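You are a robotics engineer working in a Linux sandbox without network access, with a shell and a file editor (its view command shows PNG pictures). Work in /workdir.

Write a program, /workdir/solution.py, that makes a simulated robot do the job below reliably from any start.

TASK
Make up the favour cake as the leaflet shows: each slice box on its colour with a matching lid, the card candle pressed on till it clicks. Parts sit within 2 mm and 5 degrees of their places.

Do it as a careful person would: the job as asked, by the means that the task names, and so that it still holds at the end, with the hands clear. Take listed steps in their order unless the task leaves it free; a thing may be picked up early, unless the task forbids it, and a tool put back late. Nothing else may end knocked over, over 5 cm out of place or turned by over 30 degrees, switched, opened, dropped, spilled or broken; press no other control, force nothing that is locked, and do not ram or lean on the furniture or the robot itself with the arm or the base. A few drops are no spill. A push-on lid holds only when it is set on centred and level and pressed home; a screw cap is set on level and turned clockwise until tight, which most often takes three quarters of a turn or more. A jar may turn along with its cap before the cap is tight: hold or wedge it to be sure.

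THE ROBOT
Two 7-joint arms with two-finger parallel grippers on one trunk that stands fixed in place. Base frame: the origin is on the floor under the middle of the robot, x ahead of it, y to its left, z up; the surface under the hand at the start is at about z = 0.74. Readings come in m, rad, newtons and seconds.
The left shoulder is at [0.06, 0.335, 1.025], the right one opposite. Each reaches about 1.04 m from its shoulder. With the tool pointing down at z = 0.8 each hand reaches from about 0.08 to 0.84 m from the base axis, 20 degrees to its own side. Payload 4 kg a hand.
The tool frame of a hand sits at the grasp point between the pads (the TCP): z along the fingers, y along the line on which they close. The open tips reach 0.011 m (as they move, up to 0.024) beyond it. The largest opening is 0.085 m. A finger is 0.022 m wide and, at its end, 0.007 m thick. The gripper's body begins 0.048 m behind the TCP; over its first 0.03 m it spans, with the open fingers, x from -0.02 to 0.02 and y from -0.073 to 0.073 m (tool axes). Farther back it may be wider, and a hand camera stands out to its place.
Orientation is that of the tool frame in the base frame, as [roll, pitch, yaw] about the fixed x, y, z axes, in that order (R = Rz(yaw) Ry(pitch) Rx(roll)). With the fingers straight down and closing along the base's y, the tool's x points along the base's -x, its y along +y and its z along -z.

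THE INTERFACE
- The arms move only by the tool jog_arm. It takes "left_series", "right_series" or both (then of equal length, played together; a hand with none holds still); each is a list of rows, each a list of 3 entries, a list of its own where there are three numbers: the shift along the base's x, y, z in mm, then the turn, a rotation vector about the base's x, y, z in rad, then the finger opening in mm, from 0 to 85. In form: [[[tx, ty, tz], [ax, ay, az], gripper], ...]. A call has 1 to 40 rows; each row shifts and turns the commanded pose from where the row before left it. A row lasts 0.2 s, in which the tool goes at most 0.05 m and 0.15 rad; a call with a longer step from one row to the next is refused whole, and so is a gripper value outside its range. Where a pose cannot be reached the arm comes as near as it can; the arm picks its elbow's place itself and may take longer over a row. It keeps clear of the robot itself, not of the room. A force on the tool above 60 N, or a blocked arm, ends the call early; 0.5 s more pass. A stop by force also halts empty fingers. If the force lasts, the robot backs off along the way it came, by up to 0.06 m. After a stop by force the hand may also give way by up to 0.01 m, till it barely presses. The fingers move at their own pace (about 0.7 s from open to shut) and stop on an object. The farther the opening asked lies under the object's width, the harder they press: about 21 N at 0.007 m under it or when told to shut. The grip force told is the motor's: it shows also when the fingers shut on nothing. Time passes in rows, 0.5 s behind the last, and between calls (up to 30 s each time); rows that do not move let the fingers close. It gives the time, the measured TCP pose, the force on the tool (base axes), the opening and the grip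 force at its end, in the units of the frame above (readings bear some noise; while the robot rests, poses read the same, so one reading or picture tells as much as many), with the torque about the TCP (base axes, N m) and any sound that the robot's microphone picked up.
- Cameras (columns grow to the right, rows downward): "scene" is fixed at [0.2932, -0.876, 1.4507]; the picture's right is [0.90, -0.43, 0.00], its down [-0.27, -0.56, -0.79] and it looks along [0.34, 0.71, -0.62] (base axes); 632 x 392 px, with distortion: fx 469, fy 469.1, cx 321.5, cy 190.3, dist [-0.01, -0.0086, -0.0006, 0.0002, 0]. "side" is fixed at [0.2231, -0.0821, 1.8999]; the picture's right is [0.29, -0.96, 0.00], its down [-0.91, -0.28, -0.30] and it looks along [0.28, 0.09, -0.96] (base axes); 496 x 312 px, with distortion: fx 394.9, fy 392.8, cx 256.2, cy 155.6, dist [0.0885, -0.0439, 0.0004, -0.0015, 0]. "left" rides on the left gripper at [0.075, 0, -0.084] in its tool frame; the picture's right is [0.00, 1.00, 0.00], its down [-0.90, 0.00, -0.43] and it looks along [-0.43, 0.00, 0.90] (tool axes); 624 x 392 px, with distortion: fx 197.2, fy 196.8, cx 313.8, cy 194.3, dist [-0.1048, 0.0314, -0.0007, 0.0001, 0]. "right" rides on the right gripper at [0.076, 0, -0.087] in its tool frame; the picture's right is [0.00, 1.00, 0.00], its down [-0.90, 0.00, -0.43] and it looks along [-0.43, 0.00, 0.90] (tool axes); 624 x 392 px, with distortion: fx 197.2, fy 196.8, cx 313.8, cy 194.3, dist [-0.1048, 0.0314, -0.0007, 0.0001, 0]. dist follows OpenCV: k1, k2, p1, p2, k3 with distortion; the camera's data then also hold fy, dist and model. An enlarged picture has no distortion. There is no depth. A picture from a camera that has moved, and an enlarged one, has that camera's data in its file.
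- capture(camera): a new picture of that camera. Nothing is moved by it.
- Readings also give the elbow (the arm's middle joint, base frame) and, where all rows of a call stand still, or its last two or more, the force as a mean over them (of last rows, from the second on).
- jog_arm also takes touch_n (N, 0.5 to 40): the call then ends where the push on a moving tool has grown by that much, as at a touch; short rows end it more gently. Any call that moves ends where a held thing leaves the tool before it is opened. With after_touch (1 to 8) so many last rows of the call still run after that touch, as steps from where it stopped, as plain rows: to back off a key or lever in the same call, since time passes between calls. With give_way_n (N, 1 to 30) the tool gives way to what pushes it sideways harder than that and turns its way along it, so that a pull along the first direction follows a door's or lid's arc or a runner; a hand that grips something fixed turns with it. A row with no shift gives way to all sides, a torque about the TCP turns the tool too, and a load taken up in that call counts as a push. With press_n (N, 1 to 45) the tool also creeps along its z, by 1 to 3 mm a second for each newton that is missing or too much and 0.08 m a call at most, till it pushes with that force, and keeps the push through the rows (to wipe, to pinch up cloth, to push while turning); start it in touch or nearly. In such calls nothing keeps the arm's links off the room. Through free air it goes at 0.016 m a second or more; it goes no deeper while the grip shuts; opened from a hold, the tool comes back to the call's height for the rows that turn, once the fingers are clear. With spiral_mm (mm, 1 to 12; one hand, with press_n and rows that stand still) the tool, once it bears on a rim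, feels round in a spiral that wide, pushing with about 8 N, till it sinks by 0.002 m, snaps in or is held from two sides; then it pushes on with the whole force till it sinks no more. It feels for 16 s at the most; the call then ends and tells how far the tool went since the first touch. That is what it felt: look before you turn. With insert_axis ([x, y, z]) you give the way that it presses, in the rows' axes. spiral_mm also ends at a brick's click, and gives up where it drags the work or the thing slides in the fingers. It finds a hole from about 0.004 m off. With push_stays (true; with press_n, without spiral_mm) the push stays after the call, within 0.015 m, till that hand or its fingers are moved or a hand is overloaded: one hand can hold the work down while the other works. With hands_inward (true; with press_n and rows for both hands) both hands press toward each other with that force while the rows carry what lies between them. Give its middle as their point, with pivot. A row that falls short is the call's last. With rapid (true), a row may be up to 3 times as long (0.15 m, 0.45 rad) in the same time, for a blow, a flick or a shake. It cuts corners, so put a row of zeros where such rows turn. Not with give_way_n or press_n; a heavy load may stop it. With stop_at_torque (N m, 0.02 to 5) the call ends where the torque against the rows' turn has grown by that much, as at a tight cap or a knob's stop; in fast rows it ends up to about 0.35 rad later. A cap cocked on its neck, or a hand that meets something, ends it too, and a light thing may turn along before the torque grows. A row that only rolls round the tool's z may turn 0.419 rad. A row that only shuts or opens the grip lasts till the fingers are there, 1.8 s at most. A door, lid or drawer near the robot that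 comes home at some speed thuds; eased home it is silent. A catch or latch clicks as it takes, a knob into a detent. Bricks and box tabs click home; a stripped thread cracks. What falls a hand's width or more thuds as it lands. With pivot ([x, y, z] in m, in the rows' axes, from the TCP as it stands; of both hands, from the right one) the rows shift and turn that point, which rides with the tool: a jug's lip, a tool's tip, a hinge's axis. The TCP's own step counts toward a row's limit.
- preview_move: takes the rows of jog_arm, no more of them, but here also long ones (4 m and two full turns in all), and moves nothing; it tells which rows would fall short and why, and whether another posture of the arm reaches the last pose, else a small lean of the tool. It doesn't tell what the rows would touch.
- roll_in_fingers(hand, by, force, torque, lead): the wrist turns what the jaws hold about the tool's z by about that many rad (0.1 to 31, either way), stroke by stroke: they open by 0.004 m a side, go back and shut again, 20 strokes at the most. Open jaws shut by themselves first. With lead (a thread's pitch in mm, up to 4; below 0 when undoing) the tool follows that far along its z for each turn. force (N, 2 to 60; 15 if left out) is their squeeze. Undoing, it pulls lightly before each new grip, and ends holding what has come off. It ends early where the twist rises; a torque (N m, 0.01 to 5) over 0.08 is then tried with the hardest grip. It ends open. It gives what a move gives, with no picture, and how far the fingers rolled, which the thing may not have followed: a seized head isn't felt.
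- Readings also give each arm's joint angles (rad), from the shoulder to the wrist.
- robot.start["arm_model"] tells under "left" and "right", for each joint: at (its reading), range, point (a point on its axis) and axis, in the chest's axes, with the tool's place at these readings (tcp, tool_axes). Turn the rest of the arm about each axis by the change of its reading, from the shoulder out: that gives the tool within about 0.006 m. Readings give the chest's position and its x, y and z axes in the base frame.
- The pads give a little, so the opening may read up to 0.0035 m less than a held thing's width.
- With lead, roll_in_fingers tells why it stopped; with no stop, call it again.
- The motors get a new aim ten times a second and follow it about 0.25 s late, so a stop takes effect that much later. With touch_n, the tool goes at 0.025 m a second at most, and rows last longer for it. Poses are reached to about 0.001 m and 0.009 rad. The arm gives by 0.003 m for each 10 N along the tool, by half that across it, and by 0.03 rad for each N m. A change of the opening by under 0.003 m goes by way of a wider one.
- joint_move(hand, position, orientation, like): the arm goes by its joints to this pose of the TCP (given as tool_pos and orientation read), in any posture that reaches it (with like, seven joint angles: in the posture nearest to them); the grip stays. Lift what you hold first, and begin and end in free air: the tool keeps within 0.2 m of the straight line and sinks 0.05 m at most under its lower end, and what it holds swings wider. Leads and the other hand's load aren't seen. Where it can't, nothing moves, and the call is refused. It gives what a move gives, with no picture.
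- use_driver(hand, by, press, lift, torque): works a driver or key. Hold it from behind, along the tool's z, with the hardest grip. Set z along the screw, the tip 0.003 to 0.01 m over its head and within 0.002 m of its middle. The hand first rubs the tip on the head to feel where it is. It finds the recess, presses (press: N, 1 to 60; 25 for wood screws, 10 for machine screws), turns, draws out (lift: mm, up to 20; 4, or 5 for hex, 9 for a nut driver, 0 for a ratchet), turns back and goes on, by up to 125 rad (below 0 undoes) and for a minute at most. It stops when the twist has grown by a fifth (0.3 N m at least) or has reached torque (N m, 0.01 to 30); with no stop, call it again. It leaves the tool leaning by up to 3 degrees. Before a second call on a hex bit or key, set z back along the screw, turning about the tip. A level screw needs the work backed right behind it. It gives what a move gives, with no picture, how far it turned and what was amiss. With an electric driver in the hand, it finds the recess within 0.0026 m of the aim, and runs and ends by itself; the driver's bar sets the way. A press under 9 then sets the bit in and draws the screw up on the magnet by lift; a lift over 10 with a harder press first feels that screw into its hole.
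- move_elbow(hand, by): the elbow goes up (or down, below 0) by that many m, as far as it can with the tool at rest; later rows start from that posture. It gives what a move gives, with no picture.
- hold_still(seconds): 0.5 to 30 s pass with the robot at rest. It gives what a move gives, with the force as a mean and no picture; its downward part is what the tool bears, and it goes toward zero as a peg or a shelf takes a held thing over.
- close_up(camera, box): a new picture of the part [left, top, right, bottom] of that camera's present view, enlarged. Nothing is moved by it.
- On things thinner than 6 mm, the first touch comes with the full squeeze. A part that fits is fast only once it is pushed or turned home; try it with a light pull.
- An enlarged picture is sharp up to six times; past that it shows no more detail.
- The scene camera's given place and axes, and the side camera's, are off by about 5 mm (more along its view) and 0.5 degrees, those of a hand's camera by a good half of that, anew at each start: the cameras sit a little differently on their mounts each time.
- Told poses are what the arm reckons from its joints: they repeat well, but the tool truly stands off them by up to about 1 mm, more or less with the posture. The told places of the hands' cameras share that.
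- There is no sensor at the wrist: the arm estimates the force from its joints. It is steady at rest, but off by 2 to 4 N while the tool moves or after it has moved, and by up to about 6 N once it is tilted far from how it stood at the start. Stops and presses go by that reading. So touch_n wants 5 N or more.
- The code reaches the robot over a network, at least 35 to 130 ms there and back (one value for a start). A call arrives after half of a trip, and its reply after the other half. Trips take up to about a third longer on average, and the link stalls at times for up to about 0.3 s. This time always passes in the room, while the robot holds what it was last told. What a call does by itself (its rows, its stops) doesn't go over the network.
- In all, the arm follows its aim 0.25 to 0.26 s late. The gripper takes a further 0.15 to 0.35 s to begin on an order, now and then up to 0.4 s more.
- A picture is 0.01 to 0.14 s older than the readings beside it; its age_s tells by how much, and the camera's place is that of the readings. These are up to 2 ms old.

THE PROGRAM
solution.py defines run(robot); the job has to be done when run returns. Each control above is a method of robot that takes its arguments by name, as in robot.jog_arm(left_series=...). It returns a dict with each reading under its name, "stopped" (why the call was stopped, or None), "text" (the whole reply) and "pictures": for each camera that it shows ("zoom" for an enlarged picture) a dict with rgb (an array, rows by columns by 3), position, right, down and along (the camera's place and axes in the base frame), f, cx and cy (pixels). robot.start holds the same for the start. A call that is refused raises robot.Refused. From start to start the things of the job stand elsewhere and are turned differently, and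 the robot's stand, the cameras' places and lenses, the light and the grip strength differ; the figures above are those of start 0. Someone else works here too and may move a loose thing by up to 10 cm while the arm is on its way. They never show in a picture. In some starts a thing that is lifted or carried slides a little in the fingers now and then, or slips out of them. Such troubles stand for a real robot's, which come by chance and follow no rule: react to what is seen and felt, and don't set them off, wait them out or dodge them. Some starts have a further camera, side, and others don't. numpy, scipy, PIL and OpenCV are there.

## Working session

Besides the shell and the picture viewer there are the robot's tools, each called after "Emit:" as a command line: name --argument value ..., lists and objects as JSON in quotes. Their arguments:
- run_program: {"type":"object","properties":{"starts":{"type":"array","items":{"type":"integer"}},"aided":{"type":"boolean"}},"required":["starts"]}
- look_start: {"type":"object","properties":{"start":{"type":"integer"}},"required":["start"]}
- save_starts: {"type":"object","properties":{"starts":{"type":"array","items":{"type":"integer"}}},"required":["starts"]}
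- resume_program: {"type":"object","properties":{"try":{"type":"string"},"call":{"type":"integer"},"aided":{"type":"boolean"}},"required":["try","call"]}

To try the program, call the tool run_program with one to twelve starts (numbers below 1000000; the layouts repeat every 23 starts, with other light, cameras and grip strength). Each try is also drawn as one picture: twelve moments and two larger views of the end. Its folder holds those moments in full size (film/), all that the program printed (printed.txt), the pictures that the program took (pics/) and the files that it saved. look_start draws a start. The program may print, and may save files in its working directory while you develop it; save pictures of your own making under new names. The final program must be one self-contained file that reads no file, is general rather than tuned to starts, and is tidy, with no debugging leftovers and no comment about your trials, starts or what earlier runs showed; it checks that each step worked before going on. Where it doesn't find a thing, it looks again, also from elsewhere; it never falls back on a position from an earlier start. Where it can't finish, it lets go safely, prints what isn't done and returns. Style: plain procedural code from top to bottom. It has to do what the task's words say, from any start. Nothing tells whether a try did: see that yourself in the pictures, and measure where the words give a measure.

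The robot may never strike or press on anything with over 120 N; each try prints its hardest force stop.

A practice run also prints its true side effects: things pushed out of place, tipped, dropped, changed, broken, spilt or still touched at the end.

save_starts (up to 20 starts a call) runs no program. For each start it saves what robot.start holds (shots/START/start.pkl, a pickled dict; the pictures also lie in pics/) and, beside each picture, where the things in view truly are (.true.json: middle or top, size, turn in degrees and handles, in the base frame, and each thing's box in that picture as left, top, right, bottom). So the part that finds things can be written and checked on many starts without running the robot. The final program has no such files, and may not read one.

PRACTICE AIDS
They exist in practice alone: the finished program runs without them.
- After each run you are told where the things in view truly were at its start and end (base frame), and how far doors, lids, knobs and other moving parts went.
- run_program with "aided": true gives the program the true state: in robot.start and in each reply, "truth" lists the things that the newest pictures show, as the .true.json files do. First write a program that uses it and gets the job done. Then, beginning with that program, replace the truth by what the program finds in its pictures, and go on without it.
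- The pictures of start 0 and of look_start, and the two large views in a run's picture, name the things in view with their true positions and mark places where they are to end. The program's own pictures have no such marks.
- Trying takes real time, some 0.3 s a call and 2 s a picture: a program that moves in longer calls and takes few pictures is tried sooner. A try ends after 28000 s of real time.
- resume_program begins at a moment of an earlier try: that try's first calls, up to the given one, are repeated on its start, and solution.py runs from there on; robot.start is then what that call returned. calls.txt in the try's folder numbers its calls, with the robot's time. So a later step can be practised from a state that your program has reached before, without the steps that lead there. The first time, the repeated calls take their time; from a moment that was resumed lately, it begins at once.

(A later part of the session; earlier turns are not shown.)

```bash
cd /workdir && wc -l dev/p*.py && cat dev/build.sh && cat dev/p1.py
```

```text
  219 dev/p1.py
  429 dev/p2.py
  404 dev/p3.py
  497 dev/p4.py
 1549 total
#!/bin/bash
# build.sh [final | "[{'box':.6},{'lid':.6,'candle':1}]"]
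cd /workdir; cat dev/p1.py dev/p2.py dev/p3.py dev/p4.py > dev/main.py; cp dev/main.py solution.py
if [ "$1" != final ]; then cat dev/debug.py >> solution.py; [ -n "$1" ] && printf "DROP=$1\n_drops()\n" >> solution.py; fi
python3 -c "exec(open('dev/main.py').read())"
"""Make up the favour cake: six slice boxes, their six lids, then the candle.

Things are located by fitting the edges of their known shapes to enlarged
pictures of the hand cameras. A part and its place are measured in one and the
same picture before the part goes in, and again after it has been let go.
Lengths are in mm, angles in rad, and a pose is a 4 x 4 matrix.
"""
from functools import cache

import cv2
import numpy as np
from numpy.linalg import inv, norm
from scipy.optimize import least_squares
from scipy.spatial import ConvexHull
from scipy.spatial.transform import Rotation

TABLE = 740.0
UP = np.array([0.0, 0.0, 1.0])
SIXTH = np.pi / 3

SIDE = {"left": 1, "right": -1}
SHOULDER = {hand: np.array([60.0, 330.0 * side, 1025.0]) for hand, side in SIDE.items()}
UPPER_ARM, FOREARM, WRIST_TO_TCP, TCP_TO_TIP = 421.0, 314.3, 309.5, 24.0

HUES = {"pink": (350, 28), "yellow": (47, 22), "teal": (172, 24)}  # middle, half width (deg)
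HELD_WIDTH = {"box": 2.4, "lid": 14.0, "candle": 22.0}
PLUG, PLATE, KNOB_X = 7.0, 11.0, 7.0  # a lid: top of its plug and plate, place of its knob
CANDLE_BANDS = 20.0 + 12.0 * np.arange(5)

# How far a first guess at a pose may be off: three shifts and three turns.
LEVEL = (2.5, 2.5, 1.5, 0.01, 0.01, 0.05)
ASKEW = (3, 3, 5, 0.09, 0.09, 0.05)
ROUGH = (5, 5, 7, 0.012, 0.012, 0.05)


# ---------------------------------------------------------------- poses

def frame(position=(0, 0, 0), turn=(0, 0, 0)):
    pose = np.eye(4)
    pose[:3, :3] = Rotation.from_rotvec(turn).as_matrix()
    pose[:3, 3] = position
    return pose


def frame_from_axes(position, y, z):
    pose = frame(position)
    z = unit(z)
    x = unit(np.cross(y, z))
    pose[:3, :3] = np.column_stack([x, np.cross(z, x), z])
    return pose


def unit(vector):
    return np.asarray(vector) / norm(vector, axis=-1, keepdims=True)


def moved(pose, points):
    return np.asarray(points) @ pose[:3, :3].T + pose[:3, 3]


def raised(pose, height):
    return frame(UP * height) @ pose


def motion_in(axes, step):
    """The motion that shifts by step[:3] and turns by step[3:] in these axes."""
    return axes @ frame(step[:3], step[3:]) @ inv(axes)


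def step_between(start, end):
    turn = Rotation.from_matrix(end[:3, :3] @ start[:3, :3].T).as_rotvec()
    return np.r_[end[:3, 3] - start[:3, 3], turn]


def partway(start, end, share):
    return motion_in(frame(start[:3, 3]), share * step_between(start, end)) @ start


def yaw_of(pose):
    return np.arctan2(pose[1, 0], pose[0, 0])


def on_table(x, y, yaw):
    return frame((x, y, TABLE), UP * yaw)


# ---------------------------------------------------------------- shapes

def wedge(inset):
    """Outline of a slice about its middle; x runs from the blunt tip to the back."""
    x = (29.2 - inset) * np.array([-1, 1, 1, -1])
    return np.column_stack([x, (x + 40.9 - 2 * inset) * np.tan(SIXTH / 2) * [-1, -1, 1, 1]])


def polygon(radius, corners):
    angles = (np.arange(corners) + 0.5) * 2 * np.pi / corners
    return radius * np.column_stack([np.cos(angles), np.sin(angles)])


def hexagon(apothem):
    return polygon(apothem / np.cos(SIXTH / 2), 6)


def rectangle(x0, x1, y0, y1):
    return np.array([(x0, y0), (x1, y0), (x1, y1), (x0, y1)], float)


def at_height(outline, z):
    return np.column_stack([outline, np.full(len(outline), float(z))])


def solid(*corner_sets):
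    """A convex body, with its corners and its face planes."""
    corners = np.vstack(corner_sets)
    hull = ConvexHull(corners)
    return {"corners": corners[hull.vertices], "planes": np.unique(hull.equations.round(5), axis=0)}


def prism(outline, low, high):
    return solid(at_height(outline, low), at_height(outline, high))


def walls(outer, inner, low, high):
    return [prism(np.vstack([outer[[i - 1, i]], inner[[i - 1, i]]]), low, high)
            for i in range(len(outer))]


def loops(outline, *heights):
    return [at_height(outline[[i - 1, i]], z) for z in heights for i in range(len(outline))]


def skin(solids, spacing=9.0):
    """Points spread over the surfaces of the solids, with all their corners."""
    points = []
    for body in solids:
        for triangle in body["corners"][ConvexHull(body["corners"]).simplices]:
            n = int(norm(triangle - np.roll(triangle, 1, 0), axis=1).max() / spacing) + 1
            mix = [(i, j, n - i - j) for i in range(n + 1) for j in range(n + 1 - i)]
            points.append(np.array(mix) @ triangle / n)
    points = np.vstack(points)
    keep = np.unique(np.round(points / spacing), axis=0, return_index=True)[1]
    return np.vstack([points[keep]] + [body["corners"] for body in solids])


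def shape(solids, lines=(), spacing=3.0, column=None):
    """A thing's bodies, and its edges as rows of point and direction.

    column (x, radius, low, high) is an upright cylinder: its outline depends on the view.
    """
    edges = []
    for a, b in lines:
        count = max(1, int(norm(b - a) / spacing))
        edges += [np.r_[a + (b - a) * (i + 0.5) / count, unit(b - a)] for i in range(count)]
    return {"solids": solids, "hull": solid(*[body["corners"] for body in solids]),
            "skin": skin(solids), "edges": np.array(edges), "column": column}


def box_shape():
    outer, inner = wedge(0), wedge(HELD_WIDTH["box"])
    uprights = [np.array([(x, y, 0), (x, y, 45)]) for x, y in outer]
    stripes = [at_height([(29.2, -36), (29.2, 36)], z) for z in (16, 20, 30, 34)]
    lines = loops(outer, 0, 45) + loops(inner, 3, 45) + uprights + stripes
    return shape(walls(outer, inner, 0, 45) + [prism(outer, 0, 3)], lines, 2.5)


def lid_shape():
    plug, plate, knob = wedge(3.1), wedge(0), polygon(7, 12) + (KNOB_X, 0)
    dome = at_height(polygon(2.5, 6) + (KNOB_X, 0), 27.5)
    solids = [prism(plug, 0, PLUG), prism(plate, PLUG, PLATE),
              solid(at_height(knob, PLATE), at_height(knob, 23.6), dome)]
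    lines = loops(plate, PLUG, PLATE) + loops(plug, 0) + loops(polygon(7.25, 20) + (KNOB_X, 0), 23.9)
    for angle in (np.arange(10) + 0.5) * np.pi / 5:
        scallop = moved(frame((KNOB_X, 0, 0), UP * angle), at_height(polygon(3.25, 10) + (9, 0), 0))
        lines += loops(np.roll(scallop[:, :2], 1, 0), 12.2)[:3]
    return shape(solids, lines, 2.5, (KNOB_X, 7, 15, 23))


def candle_shape():
    flame = solid(at_height(polygon(3.8, 8), 94), [85 * UP, 105 * UP])
    rings = loops(polygon(11, 32), 0, *CANDLE_BANDS, *(CANDLE_BANDS + 5))
    rings += loops(polygon(11, 48), 85) + loops(polygon(4, 16), 94)
    return shape([prism(polygon(10.8, 24), 0, 85), flame], rings, column=(0, 11, 2, 84))


def board_shape():
    outer, inner, hub = hexagon(79.5), hexagon(75.5), hexagon(15.5)
    solids = [prism(polygon(104, 24), 0, 6), prism(hub, 6, 16), prism(polygon(4, 8), 16, 28)]
    lines = loops(outer, 6, 20) + loops(inner, 6, 20) + loops(hub, 16)
    for k in range(6):
        rib = moved(frame(turn=UP * (k + 0.5) * SIXTH), at_height(rectangle(18, 86, -1.5, 1.5), 0))
        patch = moved(frame(turn=UP * k * SIXTH), at_height(wedge(4.2) + (45.5, 0), 0))
        solids.append(prism(rib[:, :2], 6, 16))
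        lines += loops(rib[:, :2], 6, 16)[1::2] + loops(patch[:, :2], 6.3)
    return shape(solids + walls(outer, inner, 6, 20), lines, 4.0)


def finger_solids(opening):
    """Pads, fingers and links in the tool frame, at this opening."""
    half, knuckle = opening / 2, 65 + opening / 9
    tip = TCP_TO_TIP - 57.2 + np.sqrt(57.2 ** 2 - (half - 5) ** 2)
    sections = [[(11, half, half + 7, tip), (11, half, half + 7, tip - 38)],
                [(8, half, half + 13, tip - 7), (8, half, half + 16, tip - 42)],
                [(14, half, half + 33, tip - 42), (14, 45, knuckle, tip - 86)],
                [(14, 0, knuckle, tip - 86), (20, 0, knuckle, -95)],
                [(20, half, half + 14, tip - 44), (20, 0, 28, -75)]]
    return [solid(*[at_height(rectangle(-x, x, side * y0, side * y1), z) for x, y0, y1, z in ends])
            for ends in sections for side in (-1, 1)]


SHAPES = {
    "box": box_shape(), "lid": lid_shape(), "candle": candle_shape(), "board": board_shape(),
    "block": shape([prism(polygon(32, 12), 0, 8), prism(polygon(4, 8), 8, 20)]),
    "leaflet": shape([solid(at_height(rectangle(0, 193, -210, 210), 0),
                            at_height(rectangle(135, 193, -210, 210), 265))]),
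}
HAND_BODY = skin([prism(polygon(47, 12), -350, -72), prism(rectangle(-60, 106, -26, 26), -125, -72),
                  prism(rectangle(0, 88, -50, 50), -170, -120)], 14.0)
```

```bash
cd /workdir && cat dev/p2.py
```

```text
# ---------------------------------------------------------------- pictures

def camera_pose(picture):
    return frame_from_axes(np.array(picture["position"]) * 1000, picture["down"], picture["along"])


def lens_matrix(picture):
    return np.array([(picture["f"], 0, picture["cx"]),
                     (0, picture.get("fy", picture["f"]), picture["cy"]), (0, 0, 1)])


def make_view(picture, pose, grey):
    """A picture without distortion or colour cast, with the pose of its camera."""
    lens, rgb = lens_matrix(picture), np.ascontiguousarray(picture["rgb"], np.uint8)
    if picture.get("dist") is not None:
        rgb = cv2.undistort(rgb, lens, np.array(picture["dist"], float))
    rgb = rgb.astype(np.float32)
    smooth = cv2.GaussianBlur(np.sqrt(rgb + 8), (0, 0), 0.8)
    slopes = [cv2.Scharr(smooth, cv2.CV_32F, dx, 1 - dx, scale=1 / 32) for dx in (1, 0)]
    grain = max(np.median(norm(slopes[0], axis=2)), 0.015)
    return {"rgb": rgb / np.float32(grey), "slopes": slopes, "grain": grain, "lens": lens,
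            "pose": pose, "fingers": []}


def project(view, points):
    seen = moved(inv(view["pose"]), points) @ view["lens"].T
    return seen[..., :2] / np.maximum(seen[..., 2:], 1e-3)


def magnification(view, points):
    """Pixels to the mm at these points."""
    return view["lens"][0, 0] / max(1.0, np.median(moved(inv(view["pose"]), points)[..., 2]))


def onto_plane(view, pixels, z):
    """Where the rays through these pixels come down to the height z."""
    pixels = np.asarray(pixels, float)
    rays = np.concatenate([pixels, np.ones_like(pixels[..., :1])], -1)
    rays = rays @ (view["pose"][:3, :3] @ inv(view["lens"])).T
    eye = view["pose"][:3, 3]
    return eye + rays * (z - eye[2]) / np.minimum(rays[..., 2:], -1e-3)


def in_picture(view, pixels, border=3):
    size = np.array(view["rgb"].shape[1::-1])
    return ((pixels >= border) & (pixels <= size - 1 - border)).all(-1)


def sample(image, pixels):
    """Interpolated values of an image at an array of pixels."""
    flat = pixels.reshape(-1, 2).astype(np.float32)
    grid = np.pad(flat, ((0, -len(flat) % 1024), (0, 0))).reshape(-1, 1024, 2)
    values = cv2.remap(image.astype(np.float32), grid, None, cv2.INTER_LINEAR)
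    values = values.reshape((-1,) + image.shape[2:])[:len(flat)]
    return values.reshape(pixels.shape[:-1] + image.shape[2:])


def placed(solids, pose, margin):
    """Face planes in the base frame of solids at this pose, grown by the margin."""
    return [body["planes"] @ inv(pose) - (0, 0, 0, margin) for body in solids]


def bodies(things, margin):
    return [planes for thing in things
            for planes in placed(SHAPES[thing["kind"]]["solids"], thing["pose"], margin)]


def hidden(view, points, blockers):
    """Which points lie behind the fingers or behind any of the blockers."""
    covered = np.zeros(len(points), bool)
    for planes in blockers + view["fingers"]:
        here = points @ planes[:, :3].T + planes[:, 3]
        eye = planes @ view["pose"][:, 3]
        crossing = here / (here - eye + 1e-9)
        enter = np.where(here > 0, np.where(eye > 0, 2, crossing), 0).max(1)
        leave = np.where((here <= 0) & (eye > 0), crossing, 1).min(1)
        covered |= enter < leave
    return covered


def colour_masks(view):
    blurred = cv2.GaussianBlur(view["rgb"], (0, 0), 0.7)
    hue, saturation, value = cv2.split(cv2.cvtColor(blurred, cv2.COLOR_RGB2HSV))
    vivid = (saturation > 0.2) & (saturation * value > 12)
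    return {name: vivid & (abs((hue - middle + 180) % 360 - 180) < width)
            for name, (middle, width) in HUES.items()}


def table_grey(view):
    """The colour cast of a camera, from the grey table under it."""
    x, y = np.mgrid[380:800:6, -350:350:6]
    points = at_height(np.column_stack([x.ravel(), y.ravel()]), TABLE)
    pixels = project(view, points)
    colours = sample(view["rgb"], pixels[in_picture(view, pixels) & ~hidden(view, points, [])]) + 1
    return np.median(colours / colours.mean(1, keepdims=True), axis=0)


# ---------------------------------------------------------------- fitting shapes to edges

def visible_edges(view, things, others):
    """Points and directions, in the base frame, of the edges that the camera can see."""
    points, directions = [], []
    for thing in things:
        edges, column = SHAPES[thing["kind"]]["edges"], SHAPES[thing["kind"]]["column"]
        if column:
            x, radius, low, high = column
            eye = moved(inv(thing["pose"]), view["pose"][:3, 3]) - (x, 0, 0)
            flank = np.arccos(radius / max(radius, norm(eye[:2])))
            sides = [(x + radius * np.cos(angle), radius * np.sin(angle), z, 0, 0, 1)
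                     for angle in np.arctan2(eye[1], eye[0]) + np.array([-flank, flank])
                     for z in np.arange(low, high, 2.0)]
            edges = np.vstack([edges, sides])
        points.append(moved(thing["pose"], edges[:, :3]))
        directions.append(edges[:, 3:] @ thing["pose"][:3, :3].T)
    points, directions = np.vstack(points), np.vstack(directions)
    end_on = abs((unit(points - view["pose"][:3, 3]) * directions).sum(1)) > 0.95
    covered = hidden(view, points, bodies(things, -0.05) + bodies(others, 1.0))
    seen = np.flatnonzero(in_picture(view, project(view, points)) & ~end_on & ~covered)
    seen = seen[::len(seen) // 700 + 1]
    return points[seen], directions[seen]


def nearby_edges(view, pixels, normals, reach):
    """Offsets and weights of the picture's strongest edges along each normal."""
    along = normals[:, ::-1] * (1, -1)
    offsets = np.arange(-reach, reach + 1)
    grid = (pixels[:, None, None] + offsets[:, None, None] * normals[:, None, None]
            + np.arange(-3, 4, 1.5)[:, None] * along[:, None, None])
    slopes = np.stack([sample(image, grid).mean(2) for image in view["slopes"]], -1)
    across = norm(np.einsum("nkcd,nd->nkc", slopes, normals), axis=2)
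    askew = norm(np.einsum("nkcd,nd->nkc", slopes, along), axis=2)[:, 1:-1]
    before, peak, after, grain = across[:, :-2], across[:, 1:-1], across[:, 2:], view["grain"]
    is_edge = (peak > before) & (peak >= after) & (askew < 0.5 * peak) & (peak > 1.5 * grain)
    weights = is_edge * peak ** 2 / (peak ** 2 + (2.5 * grain) ** 2)
    places = offsets[1:-1] + 0.5 * (after - before) / np.maximum(2 * peak - before - after, 1e-6)
    best = np.argsort(-weights, axis=1)[:, :3 + reach // 10]
    return np.take_along_axis(places * is_edge, best, 1), np.take_along_axis(weights, best, 1)


def fair_shares(pixels, normals, width):
    """Weights that count model edges which fall on one line of the picture only once."""
    gaps = (pixels[None] - pixels[:, None]) / width
    across = np.einsum("ijd,id->ij", gaps, normals)
    crowd = (np.exp(-across ** 2 - (gaps ** 2).sum(2) / 25) * (normals @ normals.T) ** 4).sum(1)
    return 1 / crowd / np.mean(1 / crowd)


def climb(steps, jacobian, places, weights, prior, spread, widths):
    """Improve many pose steps at once, each toward the edges nearest to it; give the best."""
    products = (jacobian[:, :, None] * jacobian[:, None, :]).reshape(len(jacobian), 36)
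    rows = np.arange(len(jacobian))
    for width in widths:
        misses = (steps @ jacobian.T)[:, :, None] - places
        support = weights / (1 + (misses / width) ** 2) ** 2
        nearest, support = places[rows, support.argmax(2)], support.max(2)
        trust = support / (2 * width) ** 2
        normal = (trust @ products).reshape(-1, 6, 6) + np.diag(spread ** -2.0)
        pull = (trust * nearest) @ jacobian + prior / spread ** 2
        steps = np.linalg.solve(normal, pull[:, :, None])[:, :, 0]
    merit = support.mean(1) - 0.003 * (((steps - prior) / spread) ** 2).sum(1)
    return steps[merit.argmax()]


def fit(view, things, others, spread, axes=None):
    """Fit things, as one rigid body, to the picture.

    spread is the expected error of their pose: three shifts and three turns in these axes.
    Returns the motion to where they are seen, and the share of their edges found there.
    """
    spread = np.array(spread, float)
    axes = frame(things[0]["pose"][:3, 3]) if axes is None else axes
    random = np.random.default_rng(0)
    total = np.zeros(6)
    for scale, count in ((1.0, 240), (0.5, 100), (0.2, 30), (0.0, 1)):
        motion = motion_in(axes, total)
        trial = [dict(thing, pose=motion @ thing["pose"]) for thing in things]
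        points, directions = visible_edges(view, trial, others)
        if len(points) < 30:
            return np.eye(4), 0.0
        pixels = project(view, points)
        normals = unit(project(view, points + 0.1 * directions) - pixels)[:, ::-1] * (1, -1)
        nudged = [project(view, moved(motion_in(axes, total + step) @ inv(motion), points))
                  for step in 1e-4 * np.eye(6)]
        jacobian = ((np.array(nudged) - pixels) * normals).sum(2).T / 1e-4
        swing = scale * np.median(norm(jacobian * spread, axis=1))
        places, weights = nearby_edges(view, pixels, normals, int(min(3 * swing, 90)) + 5)
        weights *= fair_shares(pixels, normals, max(1.5, 1.2 * magnification(view, points)))[:, None]
        steps = random.normal(size=(count, 6)) * spread * scale * np.linspace(0, 1.6, count)[:, None]
        widths = np.r_[np.geomspace(max(swing / 2, 1.5), 1.5, 7), 1.5, 1.5]
        step = climb(steps, jacobian, places, weights, -total, spread, widths)
        total += step
    found = weights * (abs((jacobian @ step)[:, None] - places) < 1.3)
    return motion_in(axes, total), found.max(1).mean()


# ---------------------------------------------------------------- finding things

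def guess_board(view):
    """The middle of the board, from its golden rim, and its turn, from the coloured patches."""
    x, y = np.mgrid[200:1000:2, -500:500:2]
    pixels = project(view, np.stack([x, y, np.full(x.shape, TABLE + 6)], -1))
    maps = {name: sample(mask, pixels) for name, mask in colour_masks(view).items()}
    patches = maps["pink"] + maps["teal"]
    radius = 2 * np.hypot(*np.mgrid[-62:63, -62:63])
    rim, beyond, inside = [np.float32((radius > a) & (radius < b))
                           for a, b in ((88, 103), (107, 122), (25, 70))]
    merit = cv2.filter2D(maps["yellow"], -1, rim / rim.sum() - beyond / beyond.sum())
    merit += np.minimum(cv2.filter2D(patches, -1, inside / inside.sum()), 0.25)
    best = np.unravel_index(merit.argmax(), merit.shape)
    spokes = (x - x[best]) + 1j * (y - y[best])
    rosette = patches * (abs(spokes) > 30) * (abs(spokes) < 68) * np.exp(6j * np.angle(spokes))
    return on_table(x[best], y[best], np.angle(rosette.sum()) / 6) if merit[best] > 0.5 else None


def patch_colours(view, board):
    """The colour of each of the board's six pockets."""
    masks = colour_masks(view)
    spots = at_height(np.vstack([wedge(inset) for inset in (9, 12, 15, 18)]) + (45.5, 0), 6)
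    pockets = [project(view, moved(board @ frame(turn=UP * k * SIXTH), spots)) for k in range(6)]
    return [max(masks, key=lambda name: sample(masks[name], pixels).sum()) for pixels in pockets]


def find_leaflet(views):
    """The pose of the leaflet's foot: a pale sloping sheet against a darker room."""
    width, height = np.linspace(-200, 200, 21), np.linspace(20, 280, 12)
    outline = np.vstack([np.column_stack([0 * width, width])]
                        + [np.column_stack([height, 0 * height + y]) for y in (-210, 210)])
    inward = np.repeat([(1, 0), (0, 1), (0, -1)], [21, 12, 12], axis=0)
    sheet = np.array([unit((135.0, 0, 265.0)), (0, 1, 0)])
    best = np.array([860.0, 0.0, 0.0])
    for span, grid, band in (((170, 300, 0.3), (35, 41, 11), 12), ((12, 18, 0.06), (9, 9, 9), 5)):
        axes = [middle + np.linspace(-s, s, n) for middle, s, n in zip(best, span, grid)]
        shifts = np.stack(np.meshgrid(axes[0], axes[1], [0], indexing="ij"), -1).reshape(-1, 3)
        probes = np.stack([outline + band * inward, outline - band * inward]) @ sheet
        merit = np.zeros((len(shifts), len(axes[2])))
        for view in views:
            paper = cv2.morphologyEx(view["rgb"].min(2), cv2.MORPH_CLOSE, np.ones((3, 3)))
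            paleness = np.log(np.maximum(paper, 0.8 * np.median(paper) + 1))
            for k, yaw in enumerate(axes[2]):
                pixels = project(view, moved(on_table(0, 0, yaw), probes) + shifts[:, None, None])
                pale = sample(paleness, pixels)
                contrast = np.clip(pale[:, 0] - pale[:, 1], -0.4, 0.4) / 0.4
                merit[:, k] += (contrast * in_picture(view, pixels).all(1)).mean(1) / len(views)
        place, k = np.unravel_index(merit.argmax(), merit.shape)
        best = np.r_[shifts[place, :2], axes[2][k]]
    return on_table(*best) if merit.max() > 0.3 else None


def strange_blobs(view, known):
    """Coloured blobs of about a part's size that no known thing accounts for."""
    blockers = [planes for thing in known for planes in placed(
        [SHAPES[thing["kind"]]["hull"]], thing["pose"], 10 if thing["kind"] == "leaflet" else 4)]
    blobs = []
    for colour, mask in colour_masks(view).items():
        behind = hidden(view, onto_plane(view, np.column_stack([columns, rows]), TABLE), blockers)
        mask[rows[behind], columns[behind]] = False
        mask = cv2.morphologyEx(np.uint8(mask), cv2.MORPH_CLOSE, np.ones((5, 5), np.uint8))
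        for contour in cv2.findContours(mask, cv2.RETR_EXTERNAL, cv2.CHAIN_APPROX_SIMPLE)[0]:
            outline = cv2.convexHull(contour)[:, 0].astype(float)
            flat = np.float32(onto_plane(view, outline, TABLE + 20)[:, :2])
            (x, y), sides, _ = cv2.minAreaRect(flat)
            if 14 < min(sides) and 25 < max(sides) < 190 and 200 < x < 1060 and abs(y) < 680:
                blobs.append({"colour": colour, "outline": outline,
                              "middle": np.array([x, y, TABLE + 20])})
    return blobs


def resting_on(kind, down):
    """A part on the plane z = 0, with this direction of its own pointing down."""
    x = unit(np.cross((0, 1, 0), -np.array(down)))
    pose = inv(frame_from_axes((0, 0, 0), np.cross(-np.array(down), x), -np.array(down)))
    corners = moved(pose, SHAPES[kind]["hull"]["corners"])
    return frame(-np.r_[(corners.min(0) + corners.max(0))[:2] / 2, corners[:, 2].min()]) @ pose


def resting_poses(kind):
    """The ways in which a part can come to lie, upright first."""
    sides = at_height(-polygon(1, 3), 0)
    downs = {"box": [UP, *sides], "lid": [*(sides + 1.3 * UP), *(sides - 0.5 * UP)], "candle": sides[:1]}
    return [resting_on(kind, down) for down in (-UP, *downs[kind])]


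def guess_from_outline(view, blob, kind):
    """Misfit and pose of the turn of an upright part whose outline is most like the blob's."""
    compass = polygon(1, 48)
    extent = (blob["outline"] @ compass.T).max(0)
    poses = np.array([on_table(*blob["middle"][:2], yaw) for yaw in np.arange(0, 2 * np.pi, 0.07)])
    corners = SHAPES[kind]["hull"]["corners"]
    for _ in range(4):
        points = corners @ poses[:, :3, :3].transpose(0, 2, 1) + poses[:, None, :3, 3]
        misfit = extent - (project(view, points) @ compass.T).max(1)
        middles = points.mean(1)
        wanted = project(view, middles) + misfit @ compass / 24
        poses[:, :3, 3] += onto_plane(view, wanted, middles[0, 2]) - middles
    misfit = abs(misfit).mean(1) / (extent + np.roll(extent, 24)).mean()
    return misfit.min(), poses[misfit.argmin()]


def guess_standing_candle(view, near):
    """Where five red bands stand over one another above the peg block, if anywhere."""
    red = colour_masks(view)["pink"]
    x, y = np.mgrid[-110:110:1.5, -110:110:1.5]
    feet = at_height(np.column_stack([x.ravel(), y.ravel()]) + near[:2], TABLE + 8)
    front = unit((view["pose"][:3, 3] - feet) * (1, 1, 0))
    heights = np.r_[CANDLE_BANDS + 2.5, CANDLE_BANDS - 3.5, 77]
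    merit = 0
    for angle in (-0.7, 0, 0.7):
        surface = feet + 11 * moved(frame(turn=UP * angle), front)
        redness = sample(red, project(view, surface[:, None] + heights[:, None] * UP))
        merit = merit + (redness[:, :5].mean(1) - redness[:, 5:].mean(1)) / 3
    candle = {"kind": "candle", "colour": None, "pose": frame(feet[merit.argmax()])}
    return [candle] if merit.max() > 0.5 else []


def strange_edges(view, colour, known):
    """For 12 directions, each pixel's distance to an edge of this colour that nothing explains."""
    across, down = [slope / view["grain"] for slope in view["slopes"]]
    edges = cv2.Canny(np.int16(20 * across), np.int16(20 * down), 40, 80, L2gradient=True)
    edges &= cv2.dilate(np.uint8(colour_masks(view)[colour]), np.ones((7, 7), np.uint8))
    normals = np.angle(((across + 1j * down) ** 2).sum(2))
    for thing in known:
        if len(SHAPES[thing["kind"]]["edges"]):
            points, directions = visible_edges(view, [thing], [t for t in known if t is not thing])
            dashes = project(view, np.stack([points - 2 * directions, points + 2 * directions], 1))
            cv2.polylines(edges, list(np.int32(dashes.round())), False, 0, 3)
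    return np.array([cv2.distanceTransform(
        np.uint8((edges == 0) | (np.cos(normals - k * np.pi / 6) > -0.85)), cv2.DIST_L2, 3)
        for k in range(12)])


def top_edges(kind, rest):
    """Short stretches, as pairs of points, of the edges that show from anywhere above a part."""
    part = {"kind": kind, "pose": rest}
    view = {"pose": frame(500 * UP, (np.pi, 0, 0)), "rgb": np.zeros((9, 9)), "fingers": [],
            "lens": lens_matrix({"f": 1, "cx": 4, "cy": 4})}
    points, directions = visible_edges(view, [part], [])
    covered = [hidden(dict(view, pose=frame(eye)), points, bodies([part], -0.5))
               for eye in at_height(polygon(130, 5), 500)]
    stretches = np.stack([points, points + directions], 1)[~np.any(covered, axis=0)]
    return stretches[np.linspace(0, len(stretches) - 1, 48).astype(int)]


def guess_from_edges(view, distances, kind, rest):
    """Merits and poses of a part that lies about as at rest, maybe askew on other things."""
    random, stretches = np.random.default_rng(0), top_edges(kind, rest)
    size = np.array(distances.shape[:0:-1])
    scale = magnification(view, onto_plane(view, size / 2, TABLE + 30))

    def poses_of(states):
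        turns = Rotation.from_rotvec(states[:, 3:] * (1, 1, 0)) * Rotation.from_rotvec(states[:, 3:] * UP)
        return onto_plane(view, states[:, :2], TABLE + states[:, 2:3]), turns

    def merits(states, width):
        places, turns = poses_of(states)
        points = (stretches.reshape(-1, 3) - middle) @ turns.as_matrix().transpose(0, 2, 1)
        pixels = project(view, points + places[:, None])
        ways = np.rint(np.angle((pixels[:, 1::2] - pixels[:, ::2]) @ (1, 1j)) * 12 / np.pi)
        columns, rows = np.clip(pixels[:, ::2].round(), 0, size - 1).astype(int).T
        return np.mean(1 / (1 + (distances[ways.T.astype(int) % 12, rows, columns] / width) ** 2), 0)

    middle = stretches.mean((0, 1))
    states = random.uniform((0, 0, 0, -0.4, -0.4, 0), (*size, 60, 0.4, 0.4, 2 * np.pi), (24000, 6))
    states[::2, 2:5] *= 0.1
    states[:, 2] += middle[2]
    states = states[np.argsort(-merits(states, 5 * scale))[:150]]
    for width in np.geomspace(5, 1, 12):
        jitter = random.normal(size=(24, len(states), 6)) * np.linspace(0, width, 24)[:, None, None]
        trials = states + jitter * (scale, scale, 2.5, 0.04, 0.04, 0.03)
        merit = merits(trials.reshape(-1, 6), width * scale).reshape(24, -1)
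        states = trials[merit.argmax(0), np.arange(len(states))]
    places, turns = poses_of(states)
    return [(value, frame(place, turn) @ frame(-middle) @ rest)
            for value, place, turn in zip(merit.max(0), places, turns.as_rotvec())]


def thirds(part):
    """A slice is nearly a regular triangle: the part with each of its corners for the tip."""
    turns = [0] if part["kind"] == "candle" else [0, 2 * SIXTH, -2 * SIXTH]
    return [dict(part, pose=part["pose"] @ motion_in(frame((5.8, 0, 0)), np.r_[0, 0, 0, UP * turn]))
            for turn in turns]


def likeliest(view, guesses, known, *spreads):
    """Of these guesses at a part, the one that explains most edges once fitted, or None."""
    best, most = None, 0.0
    for spread in spreads:
        for guess in guesses:
            motion, share = fit(view, [guess], known, spread)
            if share > 0.6:
                part = dict(guess, pose=motion @ guess["pose"])
                points = visible_edges(view, [part], known)[0]
                cells = project(view, points) // (3 * magnification(view, part["pose"][:3, 3]))
                evidence = (share - 0.5) * len(np.unique(cells, axis=0))
                if evidence > most:
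                    best, most = part, evidence
        most *= 1.1
    return best


def in_full_view(view, part):
    points = moved(part["pose"], SHAPES[part["kind"]]["skin"])
    return (in_picture(view, project(view, points)) & ~hidden(view, points, [])).mean() > 0.85


def recognise(view, blob, known):
    """The upright box or lid that a blob shows, or None."""
    ranked = [(*guess_from_outline(view, blob, kind), kind) for kind in ("box", "lid")]
    guesses = [guess for misfit, pose, kind in ranked if misfit < 0.06
               for guess in thirds({"kind": kind, "colour": blob["colour"], "pose": pose})]
    part = likeliest(view, guesses, known, LEVEL)
    return part if part and in_full_view(view, part) else None


def recognise_anyhow(view, kind, colour, known):
    """A part of this kind and colour in the view, however it has come to lie, or None."""
    distances = strange_edges(view, colour or "pink", known)
    guesses = []
    for rest in resting_poses(kind):
        places = []
        for merit, pose in sorted(guess_from_edges(view, distances, kind, rest), key=lambda g: -g[0]):
            place = moved(pose, (6, 0, 10))
            if merit > 0.3 and all(norm(place - other) > 15 for other in places):
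                places.append(place)
                guesses.append((merit - 0.05 * len(places), {"kind": kind, "colour": colour, "pose": pose}))
    guesses = [third for _, part in sorted(guesses, key=lambda g: -g[0])[:6] for third in thirds(part)]
    return likeliest(view, guesses, known, ASKEW)
```

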